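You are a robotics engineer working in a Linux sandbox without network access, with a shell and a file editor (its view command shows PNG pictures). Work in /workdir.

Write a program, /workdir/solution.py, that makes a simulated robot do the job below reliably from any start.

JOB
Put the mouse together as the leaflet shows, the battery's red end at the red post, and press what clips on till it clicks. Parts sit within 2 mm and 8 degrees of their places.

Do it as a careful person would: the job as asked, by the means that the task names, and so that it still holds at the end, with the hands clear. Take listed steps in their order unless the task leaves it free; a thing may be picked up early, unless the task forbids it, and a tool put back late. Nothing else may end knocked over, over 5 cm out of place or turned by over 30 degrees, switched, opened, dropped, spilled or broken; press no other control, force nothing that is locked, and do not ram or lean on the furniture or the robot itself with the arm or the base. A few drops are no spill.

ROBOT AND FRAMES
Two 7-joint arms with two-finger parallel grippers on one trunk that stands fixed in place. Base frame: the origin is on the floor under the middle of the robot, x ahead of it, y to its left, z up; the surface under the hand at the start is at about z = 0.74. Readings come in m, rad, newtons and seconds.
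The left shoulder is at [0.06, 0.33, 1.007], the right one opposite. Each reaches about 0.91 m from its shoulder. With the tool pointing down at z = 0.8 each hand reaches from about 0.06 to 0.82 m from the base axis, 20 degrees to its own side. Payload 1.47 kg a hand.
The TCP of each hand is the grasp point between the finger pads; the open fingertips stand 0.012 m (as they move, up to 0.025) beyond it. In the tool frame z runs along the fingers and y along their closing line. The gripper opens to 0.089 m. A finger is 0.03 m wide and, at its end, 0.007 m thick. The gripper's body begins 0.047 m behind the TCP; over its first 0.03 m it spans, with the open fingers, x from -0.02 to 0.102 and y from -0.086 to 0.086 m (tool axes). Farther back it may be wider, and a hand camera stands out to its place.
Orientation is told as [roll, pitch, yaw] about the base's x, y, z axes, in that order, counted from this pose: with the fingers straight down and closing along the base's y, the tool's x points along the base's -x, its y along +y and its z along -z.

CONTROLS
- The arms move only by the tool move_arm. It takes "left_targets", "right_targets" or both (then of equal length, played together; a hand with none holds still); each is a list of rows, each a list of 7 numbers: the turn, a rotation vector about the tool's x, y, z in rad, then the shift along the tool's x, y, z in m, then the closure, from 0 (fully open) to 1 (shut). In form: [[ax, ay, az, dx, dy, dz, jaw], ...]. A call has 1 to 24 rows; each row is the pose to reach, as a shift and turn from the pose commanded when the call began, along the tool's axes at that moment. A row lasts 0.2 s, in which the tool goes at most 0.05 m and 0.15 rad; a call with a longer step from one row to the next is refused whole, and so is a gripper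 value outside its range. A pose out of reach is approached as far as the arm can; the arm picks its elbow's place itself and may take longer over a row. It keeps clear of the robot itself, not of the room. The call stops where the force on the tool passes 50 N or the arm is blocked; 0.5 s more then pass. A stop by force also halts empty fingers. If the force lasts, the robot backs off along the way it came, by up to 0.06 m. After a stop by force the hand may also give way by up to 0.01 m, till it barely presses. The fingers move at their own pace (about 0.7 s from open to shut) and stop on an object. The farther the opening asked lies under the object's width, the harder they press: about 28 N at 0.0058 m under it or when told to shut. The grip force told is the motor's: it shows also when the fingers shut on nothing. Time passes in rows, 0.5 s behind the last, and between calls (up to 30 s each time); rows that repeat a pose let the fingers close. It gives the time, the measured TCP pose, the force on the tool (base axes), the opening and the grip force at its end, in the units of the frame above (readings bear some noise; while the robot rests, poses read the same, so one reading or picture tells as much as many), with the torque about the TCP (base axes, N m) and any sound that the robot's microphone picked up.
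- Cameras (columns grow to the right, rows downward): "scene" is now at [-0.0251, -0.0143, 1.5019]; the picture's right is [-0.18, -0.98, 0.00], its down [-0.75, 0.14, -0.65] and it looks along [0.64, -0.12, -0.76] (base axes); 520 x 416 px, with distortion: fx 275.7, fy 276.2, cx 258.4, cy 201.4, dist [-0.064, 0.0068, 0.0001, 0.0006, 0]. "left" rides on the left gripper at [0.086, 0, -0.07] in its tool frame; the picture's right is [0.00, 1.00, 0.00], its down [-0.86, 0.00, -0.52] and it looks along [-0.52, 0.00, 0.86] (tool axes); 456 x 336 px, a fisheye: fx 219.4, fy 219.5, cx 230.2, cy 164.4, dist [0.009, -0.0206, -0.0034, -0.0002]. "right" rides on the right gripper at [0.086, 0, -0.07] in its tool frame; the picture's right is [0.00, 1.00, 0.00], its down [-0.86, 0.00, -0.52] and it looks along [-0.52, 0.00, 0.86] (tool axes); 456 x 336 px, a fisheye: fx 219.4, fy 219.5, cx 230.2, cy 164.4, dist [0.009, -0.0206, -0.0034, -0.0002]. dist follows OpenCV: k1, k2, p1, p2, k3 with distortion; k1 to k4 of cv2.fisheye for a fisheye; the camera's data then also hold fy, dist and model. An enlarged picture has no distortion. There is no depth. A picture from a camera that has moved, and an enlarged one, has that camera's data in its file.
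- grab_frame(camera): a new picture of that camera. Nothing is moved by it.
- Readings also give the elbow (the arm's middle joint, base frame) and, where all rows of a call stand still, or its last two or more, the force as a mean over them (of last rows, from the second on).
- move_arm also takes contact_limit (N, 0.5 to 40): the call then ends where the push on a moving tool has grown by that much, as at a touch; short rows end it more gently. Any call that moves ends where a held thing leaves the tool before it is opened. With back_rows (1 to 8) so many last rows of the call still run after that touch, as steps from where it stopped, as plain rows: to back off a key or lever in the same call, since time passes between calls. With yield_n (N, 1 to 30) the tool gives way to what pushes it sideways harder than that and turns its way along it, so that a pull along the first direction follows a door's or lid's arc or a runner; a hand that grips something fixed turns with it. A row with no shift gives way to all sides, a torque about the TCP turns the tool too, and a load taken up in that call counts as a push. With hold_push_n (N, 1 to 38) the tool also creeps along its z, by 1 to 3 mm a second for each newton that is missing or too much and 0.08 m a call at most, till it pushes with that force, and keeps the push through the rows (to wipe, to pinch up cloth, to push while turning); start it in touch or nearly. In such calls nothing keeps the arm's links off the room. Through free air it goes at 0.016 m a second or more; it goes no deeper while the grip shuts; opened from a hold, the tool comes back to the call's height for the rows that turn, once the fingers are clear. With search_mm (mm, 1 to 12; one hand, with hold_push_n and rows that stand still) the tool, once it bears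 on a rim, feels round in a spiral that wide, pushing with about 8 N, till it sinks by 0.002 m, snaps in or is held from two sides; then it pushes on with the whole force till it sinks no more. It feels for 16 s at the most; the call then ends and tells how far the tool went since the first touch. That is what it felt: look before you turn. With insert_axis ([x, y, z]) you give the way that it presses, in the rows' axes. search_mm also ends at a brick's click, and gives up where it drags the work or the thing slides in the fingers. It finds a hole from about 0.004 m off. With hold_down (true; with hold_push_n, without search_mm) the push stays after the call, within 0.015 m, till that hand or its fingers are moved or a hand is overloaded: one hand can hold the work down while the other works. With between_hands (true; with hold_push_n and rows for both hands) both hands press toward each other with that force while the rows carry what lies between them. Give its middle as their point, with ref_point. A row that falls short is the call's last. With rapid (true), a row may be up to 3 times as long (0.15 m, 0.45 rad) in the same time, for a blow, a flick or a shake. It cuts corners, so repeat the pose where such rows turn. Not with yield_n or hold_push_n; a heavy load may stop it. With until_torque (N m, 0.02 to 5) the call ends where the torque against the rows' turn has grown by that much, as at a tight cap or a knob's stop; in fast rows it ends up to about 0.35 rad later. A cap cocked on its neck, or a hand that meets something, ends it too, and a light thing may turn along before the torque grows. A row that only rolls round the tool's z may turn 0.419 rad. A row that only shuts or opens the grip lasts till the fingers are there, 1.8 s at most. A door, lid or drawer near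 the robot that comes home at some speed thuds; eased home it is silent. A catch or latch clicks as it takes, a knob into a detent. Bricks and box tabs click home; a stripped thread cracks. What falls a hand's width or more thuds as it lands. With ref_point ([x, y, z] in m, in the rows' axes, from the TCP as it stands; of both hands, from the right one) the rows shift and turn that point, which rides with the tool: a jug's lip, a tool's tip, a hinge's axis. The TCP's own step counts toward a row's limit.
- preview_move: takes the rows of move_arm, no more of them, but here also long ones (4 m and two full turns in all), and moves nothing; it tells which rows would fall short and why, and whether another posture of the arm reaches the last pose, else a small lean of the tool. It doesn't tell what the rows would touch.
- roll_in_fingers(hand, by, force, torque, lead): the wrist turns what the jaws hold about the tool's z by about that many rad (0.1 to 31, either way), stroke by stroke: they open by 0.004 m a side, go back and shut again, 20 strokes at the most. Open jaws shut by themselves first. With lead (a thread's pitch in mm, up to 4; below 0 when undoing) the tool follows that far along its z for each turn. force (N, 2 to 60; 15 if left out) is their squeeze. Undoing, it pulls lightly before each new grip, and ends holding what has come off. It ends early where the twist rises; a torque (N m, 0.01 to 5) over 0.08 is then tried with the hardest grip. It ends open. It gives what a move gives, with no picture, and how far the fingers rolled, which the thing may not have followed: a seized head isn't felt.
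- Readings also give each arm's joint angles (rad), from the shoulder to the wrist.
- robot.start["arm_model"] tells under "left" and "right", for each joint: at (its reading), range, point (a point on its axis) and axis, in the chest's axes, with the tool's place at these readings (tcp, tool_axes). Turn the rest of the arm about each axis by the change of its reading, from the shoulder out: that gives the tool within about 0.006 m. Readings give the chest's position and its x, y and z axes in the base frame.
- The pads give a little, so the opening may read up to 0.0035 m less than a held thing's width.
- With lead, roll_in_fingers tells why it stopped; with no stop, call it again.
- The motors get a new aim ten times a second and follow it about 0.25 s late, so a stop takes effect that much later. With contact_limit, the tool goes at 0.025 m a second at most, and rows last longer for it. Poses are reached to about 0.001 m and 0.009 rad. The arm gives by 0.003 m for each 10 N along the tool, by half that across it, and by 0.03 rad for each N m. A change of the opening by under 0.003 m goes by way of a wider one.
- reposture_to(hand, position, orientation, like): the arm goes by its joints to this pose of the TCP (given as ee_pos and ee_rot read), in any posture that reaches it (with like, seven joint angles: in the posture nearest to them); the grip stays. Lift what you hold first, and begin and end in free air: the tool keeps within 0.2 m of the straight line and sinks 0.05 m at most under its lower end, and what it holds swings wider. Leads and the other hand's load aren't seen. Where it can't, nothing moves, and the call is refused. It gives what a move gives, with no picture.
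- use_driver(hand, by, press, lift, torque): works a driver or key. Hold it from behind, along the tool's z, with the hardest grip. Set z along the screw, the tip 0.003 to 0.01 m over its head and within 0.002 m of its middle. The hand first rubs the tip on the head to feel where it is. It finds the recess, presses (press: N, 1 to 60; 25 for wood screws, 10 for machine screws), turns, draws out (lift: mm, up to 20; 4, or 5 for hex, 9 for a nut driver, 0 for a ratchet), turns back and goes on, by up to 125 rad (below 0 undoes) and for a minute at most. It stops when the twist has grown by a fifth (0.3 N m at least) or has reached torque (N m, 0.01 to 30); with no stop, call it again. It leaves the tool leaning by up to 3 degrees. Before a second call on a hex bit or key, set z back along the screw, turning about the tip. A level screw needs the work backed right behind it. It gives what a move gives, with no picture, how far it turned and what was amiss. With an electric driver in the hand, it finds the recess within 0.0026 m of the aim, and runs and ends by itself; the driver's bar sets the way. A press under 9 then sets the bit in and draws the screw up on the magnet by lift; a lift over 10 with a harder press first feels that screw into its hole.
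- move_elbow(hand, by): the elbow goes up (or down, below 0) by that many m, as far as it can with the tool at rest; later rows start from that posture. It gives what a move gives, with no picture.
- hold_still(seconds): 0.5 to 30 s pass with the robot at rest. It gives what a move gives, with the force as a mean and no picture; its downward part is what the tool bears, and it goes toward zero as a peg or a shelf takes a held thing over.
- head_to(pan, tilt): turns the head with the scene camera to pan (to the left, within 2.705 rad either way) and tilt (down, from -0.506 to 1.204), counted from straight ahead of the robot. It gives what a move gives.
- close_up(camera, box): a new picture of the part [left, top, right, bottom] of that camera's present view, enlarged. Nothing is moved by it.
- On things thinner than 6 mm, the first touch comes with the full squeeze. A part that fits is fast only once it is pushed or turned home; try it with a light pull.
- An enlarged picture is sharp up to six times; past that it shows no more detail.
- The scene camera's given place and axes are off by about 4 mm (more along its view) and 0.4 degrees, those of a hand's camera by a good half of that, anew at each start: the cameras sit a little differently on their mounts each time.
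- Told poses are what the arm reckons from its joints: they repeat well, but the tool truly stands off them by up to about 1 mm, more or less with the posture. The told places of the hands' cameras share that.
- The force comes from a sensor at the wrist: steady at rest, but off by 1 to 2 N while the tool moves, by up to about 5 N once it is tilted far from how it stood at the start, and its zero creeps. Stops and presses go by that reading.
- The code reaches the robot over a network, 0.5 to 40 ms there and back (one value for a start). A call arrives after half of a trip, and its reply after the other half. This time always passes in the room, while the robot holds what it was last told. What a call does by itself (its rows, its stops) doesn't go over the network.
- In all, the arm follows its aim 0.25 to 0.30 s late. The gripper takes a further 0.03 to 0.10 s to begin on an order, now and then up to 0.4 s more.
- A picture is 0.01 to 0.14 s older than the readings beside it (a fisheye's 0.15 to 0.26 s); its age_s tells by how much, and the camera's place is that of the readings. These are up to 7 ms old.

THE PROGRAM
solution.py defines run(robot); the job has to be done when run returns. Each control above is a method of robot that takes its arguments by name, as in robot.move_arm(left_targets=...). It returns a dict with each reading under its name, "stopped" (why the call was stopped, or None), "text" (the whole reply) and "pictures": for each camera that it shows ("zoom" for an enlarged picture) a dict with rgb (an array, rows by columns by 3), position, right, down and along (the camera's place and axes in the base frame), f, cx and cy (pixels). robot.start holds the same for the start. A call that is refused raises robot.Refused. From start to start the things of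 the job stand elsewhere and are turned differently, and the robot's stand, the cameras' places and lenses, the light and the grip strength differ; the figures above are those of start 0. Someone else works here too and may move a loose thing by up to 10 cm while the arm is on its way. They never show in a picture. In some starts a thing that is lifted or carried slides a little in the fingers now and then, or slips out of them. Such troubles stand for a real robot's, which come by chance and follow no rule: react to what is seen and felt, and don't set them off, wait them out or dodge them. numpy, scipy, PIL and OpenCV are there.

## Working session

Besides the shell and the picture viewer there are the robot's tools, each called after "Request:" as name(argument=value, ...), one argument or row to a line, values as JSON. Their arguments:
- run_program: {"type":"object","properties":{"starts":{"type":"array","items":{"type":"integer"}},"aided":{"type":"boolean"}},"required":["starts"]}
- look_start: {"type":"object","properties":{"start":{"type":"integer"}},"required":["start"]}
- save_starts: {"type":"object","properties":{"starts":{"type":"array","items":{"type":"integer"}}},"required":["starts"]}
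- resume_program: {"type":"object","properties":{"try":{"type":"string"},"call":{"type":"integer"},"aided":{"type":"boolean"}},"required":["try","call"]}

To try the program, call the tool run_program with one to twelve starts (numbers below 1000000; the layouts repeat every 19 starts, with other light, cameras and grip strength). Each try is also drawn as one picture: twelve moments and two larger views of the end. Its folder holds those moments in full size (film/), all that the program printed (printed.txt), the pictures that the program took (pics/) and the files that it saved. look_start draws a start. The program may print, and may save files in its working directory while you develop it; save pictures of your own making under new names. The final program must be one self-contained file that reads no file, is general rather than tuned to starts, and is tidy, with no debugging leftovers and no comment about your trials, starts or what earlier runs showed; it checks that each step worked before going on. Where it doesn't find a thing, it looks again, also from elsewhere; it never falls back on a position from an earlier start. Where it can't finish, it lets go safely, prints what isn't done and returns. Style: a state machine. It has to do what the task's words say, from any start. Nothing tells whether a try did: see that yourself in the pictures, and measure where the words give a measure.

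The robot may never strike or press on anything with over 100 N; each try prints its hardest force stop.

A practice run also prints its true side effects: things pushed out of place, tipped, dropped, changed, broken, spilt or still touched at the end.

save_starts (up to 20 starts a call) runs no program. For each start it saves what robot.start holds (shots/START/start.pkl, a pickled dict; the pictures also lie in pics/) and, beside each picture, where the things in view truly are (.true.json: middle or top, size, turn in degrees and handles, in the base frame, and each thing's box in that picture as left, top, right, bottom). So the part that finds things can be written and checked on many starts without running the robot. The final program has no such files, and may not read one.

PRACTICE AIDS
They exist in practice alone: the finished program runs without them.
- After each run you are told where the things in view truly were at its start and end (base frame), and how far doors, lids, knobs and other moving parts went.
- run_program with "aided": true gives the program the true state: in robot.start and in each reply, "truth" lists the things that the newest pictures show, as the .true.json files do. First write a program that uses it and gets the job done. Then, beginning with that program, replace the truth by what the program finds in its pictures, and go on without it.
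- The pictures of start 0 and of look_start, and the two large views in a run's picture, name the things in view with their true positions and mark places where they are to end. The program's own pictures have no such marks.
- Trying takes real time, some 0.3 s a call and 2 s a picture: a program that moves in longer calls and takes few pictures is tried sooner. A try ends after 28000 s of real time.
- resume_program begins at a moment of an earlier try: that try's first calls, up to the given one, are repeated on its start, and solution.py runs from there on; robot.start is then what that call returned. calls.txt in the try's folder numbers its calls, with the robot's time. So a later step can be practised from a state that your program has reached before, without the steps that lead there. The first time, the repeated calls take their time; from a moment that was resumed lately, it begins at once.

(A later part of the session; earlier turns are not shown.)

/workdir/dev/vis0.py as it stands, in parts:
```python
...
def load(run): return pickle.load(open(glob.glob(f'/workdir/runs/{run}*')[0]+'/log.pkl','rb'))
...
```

Request:
run_program(
  starts=[12,13,14,15,16,17,18],
  aided=true,
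)

```text
start 12: the program ran to its end; ended at 20 s after 13 calls; force stops 0; side effects: none; picture: runs/013_start12/film.png
truly, at the start (base frame, m): brass weight middle [0.497, 0.34, 0.759], turned -132.0 degrees; brass weight middle [0.475, 0.157, 0.748], turned -139.0 degrees; yellow lens middle [0.479, -0.067, 0.747], turned 137.0 degrees; mouse circuit board middle [0.572, 0.182, 0.767], turned -90.0 degrees; mouse battery middle [0.742, 0.215, 0.758], turned 39.0 degrees; red microswitch middle [0.468, 0.029, 0.745], turned 138.0 degrees; white speed button middle [0.482, 0.073, 0.752], turned -40.0 degrees; pink button cover middle [0.617, -0.054, 0.761], turned 73.0 degrees; grey button cover middle [0.511, 0.037, 0.761], turned 89.0 degrees; pink palm shell middle [0.578, -0.18, 0.768], turned 21.0 degrees; green project board middle [0.637, 0.052, 0.753], turned -90.0 degrees; black mouse base middle [0.667, 0.052, 0.761], turned -90.0 degrees; green t-shirt middle [0.569, -0.422, 0.773], its own corners (two of the hem, then the upper outer ends) [[0.689, -0.459, 0.746], [0.576, -0.36, 0.746], [0.557, -0.387, 0.745], [0.613, -0.497, 0.745]], the middle of its top edge [0.505, -0.399, 0.749], 20% lying open; yellow basket middle [0.582, -0.416, 0.77], turned -90.0 degrees
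truly, at the end (base frame, m): brass weight middle [0.497, 0.34, 0.759], turned -132.0 degrees; brass weight middle [0.475, 0.157, 0.748], turned -139.0 degrees; yellow lens middle [0.479, -0.067, 0.747], turned 137.0 degrees; mouse circuit board middle [0.572, 0.182, 0.767], turned -90.0 degrees; mouse battery middle [0.742, 0.215, 0.758], turned 39.0 degrees; red microswitch middle [0.468, 0.029, 0.745], turned 138.0 degrees; white speed button middle [0.482, 0.073, 0.752], turned -40.0 degrees; pink button cover middle [0.617, -0.054, 0.761], turned 73.0 degrees; grey button cover middle [0.511, 0.037, 0.761], turned 89.0 degrees; pink palm shell middle [0.578, -0.18, 0.768], turned 21.0 degrees; green t-shirt middle [0.569, -0.422, 0.773], its own corners (two of the hem, then the upper outer ends) [[0.689, -0.459, 0.746], [0.576, -0.36, 0.746], [0.557, -0.387, 0.745], [0.613, -0.497, 0.745]], the middle of its top edge [0.505, -0.399, 0.749], 20% lying open; blue t-shirt middle [0.569, 0.514, 0.773], its own corners (two of the hem, then the upper outer ends) [[0.689, 0.477, 0.746], [0.576, 0.576, 0.746], [0.557, 0.549, 0.745], [0.613, 0.439, 0.745]], the middle of its top edge [0.505, 0.537, 0.749], 20% lying open; yellow basket middle [0.582, -0.416, 0.77], turned -90.0 degrees; cream basket middle [0.582, 0.52, 0.77], turned -90.0 degrees
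bench 0.28 0.29
left [-0.08  -0.548 -0.119  2.445 -0.063  1.244 -0.545] [-0.22 -0.55 -0.    2.45 -0.    1.24 -0.6 ]
right [ 0.159 -0.581 -0.316  2.447 -0.178  1.255 -0.429] [-0.22 -0.55 -0.    2.45 -0.    1.24 -0.6 ]
real 11 ['stopped', 'text', '6.48 times; it has an f, cx and cy of its own', 'truth', 'pictures'] 6.48 times; it has an f, cx and cy of its own

start 13: the program ran to its end; ended at 21 s after 13 calls; force stops 0; side effects: none; picture: runs/013_start13/film.png
truly, at the start (base frame, m): brass weight middle [0.467, 0.223, 0.746], turned -91.0 degrees; mouse circuit board middle [0.572, 0.082, 0.767], turned -90.0 degrees; mouse battery middle [0.811, 0.222, 0.747], turned -29.0 degrees; white speed button middle [0.703, -0.189, 0.763], turned -69.0 degrees; pink button cover middle [0.536, -0.313, 0.761], turned -95.0 degrees; grey button cover middle [0.773, -0.043, 0.757], turned -178.0 degrees; pink palm shell middle [0.524, -0.067, 0.768], turned -15.0 degrees; green project board middle [0.637, -0.048, 0.753], turned -90.0 degrees; black mouse base middle [0.667, -0.048, 0.761], turned -90.0 degrees
truly, at the end (base frame, m): brass weight middle [0.467, 0.223, 0.746], turned -91.0 degrees; mouse circuit board middle [0.572, 0.082, 0.767], turned -90.0 degrees; mouse battery middle [0.811, 0.222, 0.747], turned -29.0 degrees; white speed button middle [0.703, -0.189, 0.763], turned -69.0 degrees; pink button cover middle [0.536, -0.313, 0.761], turned -95.0 degrees; grey button cover middle [0.773, -0.043, 0.757], turned -178.0 degrees; pink palm shell middle [0.524, -0.067, 0.768], turned -15.0 degrees; blue t-shirt middle [0.569, 0.414, 0.773], its own corners (two of the hem, then the upper outer ends) [[0.689, 0.377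, 0.746], [0.576, 0.476, 0.746], [0.557, 0.45, 0.745], [0.613, 0.339, 0.745]], the middle of its top edge [0.505, 0.438, 0.749], 20% lying open; green t-shirt middle [0.57, -0.522, 0.773], its own corners (two of the hem, then the upper outer ends) [[0.689, -0.559, 0.746], [0.577, -0.46, 0.746], [0.557, -0.486, 0.745], [0.613, -0.597, 0.745]], the middle of its top edge [0.505, -0.498, 0.749], 20% lying open; cream basket middle [0.582, 0.42, 0.77], turned -90.0 degrees; yellow basket middle [0.582, -0.516, 0.77], turned -90.0 degrees
bench 0.28 0.29
left [ 0.18  -0.576 -0.333  2.438 -0.183  1.264 -0.421] [-0.22 -0.55  0.    2.45  0.    1.24 -0.6 ]
right [ 0.452 -0.653 -0.541  2.435 -0.33   1.302 -0.279] [-0.22 -0.55 -0.    2.45 -0.    1.24 -0.6 ]
real 12 ['stopped', 'text', '6.72 times; it has an f, cx and cy of its own', 'truth', 'pictures'] 6.72 times; it has an f, cx and cy of its own

start 14: the program ran to its end; ended at 17 s after 12 calls; force stops 0; side effects: none; picture: runs/013_start14/film.png
truly, at the start (base frame, m): brass weight middle [0.73, 0.223, 0.759], turned -134.0 degrees; brass weight middle [0.476, 0.172, 0.748], turned 139.0 degrees; yellow lens middle [0.752, 0.301, 0.758], turned -176.0 degrees; mouse circuit board middle [0.572, 0.132, 0.767], turned -90.0 degrees; grey scroll wheel middle [0.732, -0.123, 0.764], turned -90.0 degrees; mouse battery middle [0.803, 0.161, 0.747], turned 107.0 degrees; red microswitch middle [0.506, 0.091, 0.756], turned -68.0 degrees; white speed button middle [0.678, -0.158, 0.763], turned 25.0 degrees; pink button cover middle [0.478, -0.11, 0.756], turned -170.0 degrees; grey button cover middle [0.774, -0.252, 0.76], turned 36.0 degrees; pink palm shell middle [0.481, -0.01, 0.766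], turned -2.0 degrees; blue t-shirt middle [0.569, 0.464, 0.773], its own corners (two of the hem, then the upper outer ends) [[0.689, 0.427, 0.746], [0.576, 0.526, 0.746], [0.557, 0.5, 0.745], [0.613, 0.389, 0.745]], the middle of its top edge [0.505, 0.488, 0.749], 20% lying open; cream basket middle [0.582, 0.47, 0.77], turned -90.0 degrees; green project board middle [0.637, 0.002, 0.753], turned -90.0 degrees; black mouse base middle [0.667, 0.002, 0.761], turned -90.0 degrees; green t-shirt middle [0.57, -0.472, 0.773], its own corners (two of the hem, then the upper outer ends) [[0.689, -0.509, 0.746], [0.577, -0.41, 0.746], [0.557, -0.436, 0.745], [0.613, -0.547, 0.745]], the middle of its top edge [0.505, -0.448, 0.749], 20% lying open
truly, at the end (base frame, m): brass weight middle [0.73, 0.223, 0.759], turned -134.0 degrees; brass weight middle [0.476, 0.172, 0.748], turned 139.0 degrees; yellow lens middle [0.752, 0.301, 0.758], turned -176.0 degrees; mouse circuit board middle [0.572, 0.132, 0.767], turned -90.0 degrees; grey scroll wheel middle [0.732, -0.123, 0.764], turned -90.0 degrees; mouse battery middle [0.803, 0.161, 0.747], turned 107.0 degrees; red microswitch middle [0.506, 0.091, 0.756], turned -68.0 degrees; white speed button middle [0.678, -0.158, 0.763], turned 25.0 degrees; pink button cover middle [0.478, -0.11, 0.756], turned -170.0 degrees; grey button cover middle [0.774, -0.252, 0.76], turned 36.0 degrees; pink palm shell middle [0.481, -0.01, 0.766], turned -2.0 degrees; blue t-shirt middle [0.569, 0.464, 0.773], its own corners (two of the hem, then the upper outer ends) [[0.689, 0.427, 0.746], [0.576, 0.526, 0.746], [0.557, 0.5, 0.745], [0.613, 0.389, 0.745]], the middle of its top edge [0.505, 0.488, 0.749], 20% lying open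; green t-shirt middle [0.57, -0.472, 0.773], its own corners (two of the hem, then the upper outer ends) [[0.689, -0.509, 0.746], [0.577, -0.41, 0.746], [0.557, -0.436, 0.745], [0.613, -0.547, 0.745]], the middle of its top edge [0.505, -0.448, 0.749], 20% lying open; yellow basket middle [0.582, -0.466, 0.77], turned -90.0 degrees; cream basket middle [0.582, 0.47, 0.77], turned -90.0 degrees
bench 0.28 0.29
left [ 0.621 -0.719 -0.66   2.421 -0.424  1.351 -0.182] [-0.22 -0.55  0.    2.45  0.    1.24 -0.6 ]
right [ 0.463 -0.658 -0.548  2.436 -0.339  1.306 -0.269] [-0.22 -0.55 -0.    2.45 -0.    1.24 -0.6 ]
real 10 ['stopped', 'text', '6.25 times; it has an f, cx and cy of its own', 'truth', 'pictures'] 6.25 times; it has an f, cx and cy of its own

start 15: the program ran to its end; ended at 21 s after 13 calls; force stops 0; side effects: none; picture: runs/013_start15/film.png
truly, at the start (base frame, m): blue receiver middle [0.548, 0.164, 0.759], turned 49.0 degrees; brass weight middle [0.482, 0.197, 0.746], turned 90.0 degrees; mouse circuit board middle [0.572, 0.082, 0.767], turned -90.0 degrees; grey scroll wheel middle [0.732, -0.173, 0.764], turned -90.0 degrees; mouse battery middle [0.69, 0.147, 0.758], turned -57.0 degrees; white speed button middle [0.697, -0.151, 0.763], turned -5.0 degrees; pink button cover middle [0.572, -0.299, 0.761], turned -123.0 degrees; grey button cover middle [0.711, -0.258, 0.764], turned 18.0 degrees; pink palm shell middle [0.572, -0.024, 0.768], turned 131.0 degrees; blue t-shirt middle [0.569, 0.414, 0.773], its own corners (two of the hem, then the upper outer ends) [[0.689, 0.377, 0.746], [0.576, 0.476, 0.746], [0.557, 0.45, 0.745], [0.613, 0.339, 0.745]], the middle of its top edge [0.505, 0.438, 0.749], 20%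 lying open; cream basket middle [0.582, 0.42, 0.77], turned -90.0 degrees; green t-shirt middle [0.57, -0.522, 0.773], its own corners (two of the hem, then the upper outer ends) [[0.689, -0.559, 0.746], [0.577, -0.46, 0.746], [0.557, -0.486, 0.745], [0.613, -0.597, 0.745]], the middle of its top edge [0.505, -0.498, 0.749], 20% lying open; yellow basket middle [0.582, -0.516, 0.77], turned -90.0 degrees; green project board middle [0.637, -0.048, 0.753], turned -90.0 degrees; black mouse base middle [0.667, -0.048, 0.761], turned -90.0 degrees
truly, at the end (base frame, m): blue receiver middle [0.548, 0.164, 0.759], turned 49.0 degrees; brass weight middle [0.482, 0.197, 0.746], turned 90.0 degrees; mouse circuit board middle [0.572, 0.082, 0.767], turned -90.0 degrees; grey scroll wheel middle [0.732, -0.173, 0.764], turned -90.0 degrees; mouse battery middle [0.69, 0.147, 0.758], turned -57.0 degrees; white speed button middle [0.697, -0.151, 0.763], turned -5.0 degrees; pink button cover middle [0.572, -0.299, 0.761], turned -123.0 degrees; grey button cover middle [0.711, -0.258, 0.764], turned 18.0 degrees; pink palm shell middle [0.572, -0.024, 0.768], turned 131.0 degrees; blue t-shirt middle [0.569, 0.414, 0.773], its own corners (two of the hem, then the upper outer ends) [[0.689, 0.377, 0.746], [0.576, 0.476, 0.746], [0.557, 0.45, 0.745], [0.613, 0.339, 0.745]], the middle of its top edge [0.505, 0.438, 0.749], 20% lying open; green t-shirt middle [0.57, -0.522, 0.773], its own corners (two of the hem, then the upper outer ends) [[0.689, -0.559, 0.746], [0.577, -0.46, 0.746], [0.557, -0.486, 0.745], [0.613, -0.597, 0.745]], the middle of its top edge [0.505, -0.498, 0.749], 20% lying open; cream basket middle [0.582, 0.42, 0.77], turned -90.0 degrees; yellow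 basket middle [0.582, -0.516, 0.77], turned -90.0 degrees
bench 0.3 0.3
left [ 0.353 -0.621 -0.468  2.44  -0.276  1.278 -0.333] [-0.22 -0.55  0.    2.45  0.    1.24 -0.6 ]
right [ 0.182 -0.581 -0.328  2.443 -0.192  1.262 -0.41 ] [-0.22 -0.55 -0.    2.45 -0.    1.24 -0.6 ]
real 14 ['stopped', 'text', '5.44 times; it has an f, cx and cy of its own', 'truth', 'pictures'] 5.44 times; it has an f, cx and cy of its own

start 16: the program ran to its end; ended at 20 s after 13 calls; force stops 0; side effects: none; picture: runs/013_start16/film.png
truly, at the start (base frame, m): blue receiver middle [0.523, -0.15, 0.759], turned 107.0 degrees; brass weight middle [0.622, -0.126, 0.759], turned -90.0 degrees; brass weight middle [0.523, 0.167, 0.759], turned -138.0 degrees; yellow lens middle [0.633, -0.212, 0.758], turned 97.0 degrees; mouse circuit board middle [0.572, 0.082, 0.767], turned -90.0 degrees; mouse battery middle [0.703, 0.225, 0.758], turned 14.0 degrees; white speed button middle [0.478, 0.093, 0.746], turned 102.0 degrees; pink button cover middle [0.548, 0.006, 0.761], turned 99.0 degrees; grey button cover middle [0.807, -0.002, 0.75], turned -64.0 degrees; pink palm shell middle [0.705, -0.292, 0.768], turned 91.0 degrees; green project board middle [0.637, -0.048, 0.753], turned -90.0 degrees; black mouse base middle [0.667, -0.048, 0.761], turned -90.0 degrees; blue t-shirt middle [0.569, 0.414, 0.773], its own corners (two of the hem, then the upper outer ends) [[0.689, 0.377, 0.746], [0.576, 0.476, 0.746], [0.557, 0.45, 0.745], [0.613, 0.339, 0.745]], the middle of its top edge [0.505, 0.438, 0.749], 20% lying open; green t-shirt middle [0.57, -0.522, 0.773], its own corners (two of the hem, then the upper outer ends) [[0.689, -0.559, 0.746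], [0.577, -0.46, 0.746], [0.557, -0.486, 0.745], [0.613, -0.597, 0.745]], the middle of its top edge [0.505, -0.498, 0.749], 20% lying open; cream basket middle [0.582, 0.42, 0.77], turned -90.0 degrees; yellow basket middle [0.582, -0.516, 0.77], turned -90.0 degrees
truly, at the end (base frame, m): blue receiver middle [0.523, -0.15, 0.759], turned 107.0 degrees; brass weight middle [0.622, -0.126, 0.759], turned -90.0 degrees; brass weight middle [0.523, 0.167, 0.759], turned -138.0 degrees; yellow lens middle [0.633, -0.212, 0.758], turned 97.0 degrees; mouse circuit board middle [0.572, 0.082, 0.767], turned -90.0 degrees; mouse battery middle [0.703, 0.225, 0.758], turned 14.0 degrees; red microswitch middle [0.473, -0.037, 0.745], turned -40.0 degrees; white speed button middle [0.478, 0.093, 0.746], turned 102.0 degrees; pink button cover middle [0.548, 0.006, 0.761], turned 99.0 degrees; grey button cover middle [0.807, -0.002, 0.75], turned -64.0 degrees; pink palm shell middle [0.705, -0.292, 0.768], turned 91.0 degrees; blue t-shirt middle [0.569, 0.414, 0.773], its own corners (two of the hem, then the upper outer ends) [[0.689, 0.377, 0.746], [0.576, 0.476, 0.746], [0.557, 0.45, 0.745], [0.613, 0.339, 0.745]], the middle of its top edge [0.505, 0.438, 0.749], 20% lying open; cream basket middle [0.582, 0.42, 0.77], turned -90.0 degrees; green t-shirt middle [0.57, -0.522, 0.773], its own corners (two of the hem, then the upper outer ends) [[0.689, -0.559, 0.746], [0.577, -0.46, 0.746], [0.557, -0.486, 0.745], [0.613, -0.597, 0.745]], the middle of its top edge [0.505, -0.498, 0.749], 20% lying open; yellow basket middle [0.582, -0.516, 0.77], turned -90.0 degrees
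bench 0.29 0.32
left [-0.182 -0.548 -0.037  2.449 -0.014  1.239 -0.583] [-0.22 -0.55  0.    2.45  0.    1.24 -0.6 ]
right [ 0.433 -0.646 -0.529  2.433 -0.318  1.299 -0.293] [-0.22 -0.55 -0.    2.45 -0.    1.24 -0.6 ]
real 13 ['stopped', 'text', '6.31 times; it has an f, cx and cy of its own', 'truth', 'pictures'] 6.31 times; it has an f, cx and cy of its own

start 17: the program ran to its end; ended at 20 s after 13 calls; force stops 0; side effects: none; picture: runs/013_start17/film.png
truly, at the start (base frame, m): blue receiver middle [0.537, 0.078, 0.759], turned -105.0 degrees; brass weight middle [0.64, 0.272, 0.759], turned -173.0 degrees; brass weight middle [0.507, 0.126, 0.759], turned 119.0 degrees; mouse circuit board middle [0.572, 0.132, 0.767], turned -90.0 degrees; mouse battery middle [0.754, 0.254, 0.758], turned -50.0 degrees; white speed button middle [0.769, -0.285, 0.763], turned 27.0 degrees; pink button cover middle [0.623, -0.263, 0.761], turned 170.0 degrees; grey button cover middle [0.526, -0.053, 0.761], turned 96.0 degrees; pink palm shell middle [0.666, -0.124, 0.768], turned -105.0 degrees; green project board middle [0.637, 0.002, 0.753], turned -90.0 degrees; green t-shirt middle [0.57, -0.472, 0.773], its own corners (two of the hem, then the upper outer ends) [[0.689, -0.509, 0.746], [0.577, -0.41, 0.746], [0.557, -0.436, 0.745], [0.613, -0.547, 0.745]], the middle of its top edge [0.505, -0.448, 0.749], 20% lying open; black mouse base middle [0.667, 0.002, 0.761], turned -90.0 degrees; yellow basket middle [0.582, -0.466, 0.77], turned -90.0 degrees; blue t-shirt middle [0.569, 0.464, 0.773], its own corners (two of the hem, then the upper outer ends) [[0.689, 0.427, 0.746], [0.576, 0.526, 0.746], [0.557, 0.5, 0.745], [0.613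, 0.389, 0.745]], the middle of its top edge [0.505, 0.488, 0.749], 20% lying open; cream basket middle [0.582, 0.47, 0.77], turned -90.0 degrees
truly, at the end (base frame, m): blue receiver middle [0.537, 0.078, 0.759], turned -105.0 degrees; brass weight middle [0.507, 0.126, 0.759], turned 119.0 degrees; mouse circuit board middle [0.572, 0.132, 0.767], turned -90.0 degrees; mouse battery middle [0.754, 0.254, 0.758], turned -50.0 degrees; white speed button middle [0.769, -0.285, 0.763], turned 27.0 degrees; pink button cover middle [0.623, -0.263, 0.761], turned 170.0 degrees; grey button cover middle [0.526, -0.053, 0.761], turned 96.0 degrees; pink palm shell middle [0.666, -0.124, 0.768], turned -105.0 degrees; green t-shirt middle [0.57, -0.472, 0.773], its own corners (two of the hem, then the upper outer ends) [[0.689, -0.509, 0.746], [0.577, -0.41, 0.746], [0.557, -0.436, 0.745], [0.613, -0.547, 0.745]], the middle of its top edge [0.505, -0.448, 0.749], 20% lying open; blue t-shirt middle [0.569, 0.464, 0.773], its own corners (two of the hem, then the upper outer ends) [[0.689, 0.427, 0.746], [0.576, 0.526, 0.746], [0.557, 0.5, 0.745], [0.613, 0.389, 0.745]], the middle of its top edge [0.505, 0.488, 0.749], 20% lying open; yellow basket middle [0.582, -0.466, 0.77], turned -90.0 degrees; cream basket middle [0.582, 0.47, 0.77], turned -90.0 degrees
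bench 0.29 0.31
left [-0.037 -0.555 -0.157  2.447 -0.082  1.243 -0.517] [-0.22 -0.55  0.    2.45  0.    1.24 -0.6 ]
right [ 0.433 -0.648 -0.529  2.435 -0.319  1.299 -0.291] [-0.22 -0.55 -0.    2.45 -0.    1.24 -0.6 ]
real 12 ['stopped', 'text', '5.98 times; it has an f, cx and cy of its own', 'truth', 'pictures'] 5.98 times; it has an f, cx and cy of its own

start 18: the program ran to its end; ended at 21 s after 13 calls; force stops 0; side effects: none; picture: runs/013_start18/film.png
truly, at the start (base frame, m): blue receiver middle [0.562, -0.094, 0.759], turned -86.0 degrees; brass weight middle [0.659, -0.133, 0.759], turned 107.0 degrees; yellow lens middle [0.67, -0.205, 0.758], turned -33.0 degrees; mouse circuit board middle [0.572, 0.082, 0.767], turned -90.0 degrees; mouse battery middle [0.667, 0.201, 0.758], turned -54.0 degrees; white speed button middle [0.803, 0.036, 0.747], turned 92.0 degrees; pink button cover middle [0.695, 0.047, 0.761], turned -46.0 degrees; grey button cover middle [0.546, -0.254, 0.761], turned 129.0 degrees; pink palm shell middle [0.491, -0.151, 0.764], turned -68.0 degrees; green project board middle [0.637, -0.048, 0.753], turned -90.0 degrees; black mouse base middle [0.667, -0.048, 0.761], turned -90.0 degrees; blue t-shirt middle [0.569, 0.414, 0.773], its own corners (two of the hem, then the upper outer ends) [[0.689, 0.377, 0.746], [0.576, 0.476, 0.746], [0.557, 0.45, 0.745], [0.613, 0.339, 0.745]], the middle of its top edge [0.505, 0.438, 0.749], 20% lying open; cream basket middle [0.582, 0.42, 0.77], turned -90.0 degrees; green t-shirt middle [0.57, -0.522, 0.773], its own corners (two of the hem, then the upper outer ends) [[0.689, -0.559, 0.746], [0.577, -0.46, 0.746], [0.557, -0.486, 0.745], [0.613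, -0.597, 0.745]], the middle of its top edge [0.505, -0.498, 0.749], 20% lying open
truly, at the end (base frame, m): blue receiver middle [0.562, -0.094, 0.759], turned -86.0 degrees; brass weight middle [0.659, -0.133, 0.759], turned 107.0 degrees; yellow lens middle [0.67, -0.205, 0.758], turned -33.0 degrees; mouse circuit board middle [0.572, 0.082, 0.767], turned -90.0 degrees; mouse battery middle [0.667, 0.201, 0.758], turned -54.0 degrees; white speed button middle [0.803, 0.036, 0.747], turned 92.0 degrees; pink button cover middle [0.695, 0.047, 0.761], turned -46.0 degrees; grey button cover middle [0.546, -0.254, 0.761], turned 129.0 degrees; pink palm shell middle [0.491, -0.151, 0.764], turned -68.0 degrees; blue t-shirt middle [0.569, 0.414, 0.773], its own corners (two of the hem, then the upper outer ends) [[0.689, 0.377, 0.746], [0.576, 0.476, 0.746], [0.557, 0.45, 0.745], [0.613, 0.339, 0.745]], the middle of its top edge [0.505, 0.438, 0.749], 20% lying open; green t-shirt middle [0.57, -0.522, 0.773], its own corners (two of the hem, then the upper outer ends) [[0.689, -0.559, 0.746], [0.577, -0.46, 0.746], [0.557, -0.486, 0.745], [0.613, -0.597, 0.745]], the middle of its top edge [0.505, -0.498, 0.749], 20% lying open; cream basket middle [0.582, 0.42, 0.77], turned -90.0 degrees; yellow basket middle [0.582, -0.516, 0.77], turned -90.0 degrees
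bench 0.29 0.33
left [-0.009 -0.557 -0.18   2.447 -0.096  1.244 -0.504] [-0.22 -0.55  0.    2.45  0.    1.24 -0.6 ]
right [ 0.442 -0.653 -0.536  2.438 -0.325  1.297 -0.288] [-0.22 -0.55 -0.    2.45 -0.    1.24 -0.6 ]
real 14 ['stopped', 'text', '6.34 times; it has an f, cx and cy of its own', 'truth', 'pictures'] 6.34 times; it has an f, cx and cy of its own
```

```bash
cd /workdir
python3 - <<'EOF'
import pickle,glob,numpy as np,cv2
def canvas(pics):
    f=pics[0]['f']; lo=np.min([[-p['cx']/p['f'],-p['cy']/p['f']] for p in pics],0); hi=np.max([[(519-p['cx'])/p['f'],(415-p['cy'])/p['f']] for p in pics],0)
    size=((hi-lo)*f).astype(int); out=np.zeros((size[1],size[0],3),'u1')
    for p in pics:
        s=f/p['f']; M=np.array([[s,0,-lo[0]*f-s*p['cx']],[0,s,-lo[1]*f-s*p['cy']]]); cv2.warpAffine(p['rgb'],M,tuple(size),out,cv2.INTER_CUBIC,cv2.BORDER_TRANSPARENT)
    return out
ims=[]
for s in range(19):
    L=pickle.load(open(glob.glob(f'runs/01[23]_start{s}/log.pkl')[0],'rb')); c=canvas([l['pic'] for l in L[1:]]); c=cv2.resize(c[60:640,40:-40],(780,340),interpolation=cv2.INTER_AREA); cv2.putText(c,str(s),(5,20),0,.7,(255,0,0),2); ims.append(c)
ims.append(ims[0]*0)
for k in range(3):
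    part=ims[k*8:k*8+8]; cv2.imwrite(f'pics/s{k}.png',np.vstack([np.hstack(part[i:i+2]) for i in range(0,len(part),2)])[...,::-1])
EOF
```

```text
(no output)
```

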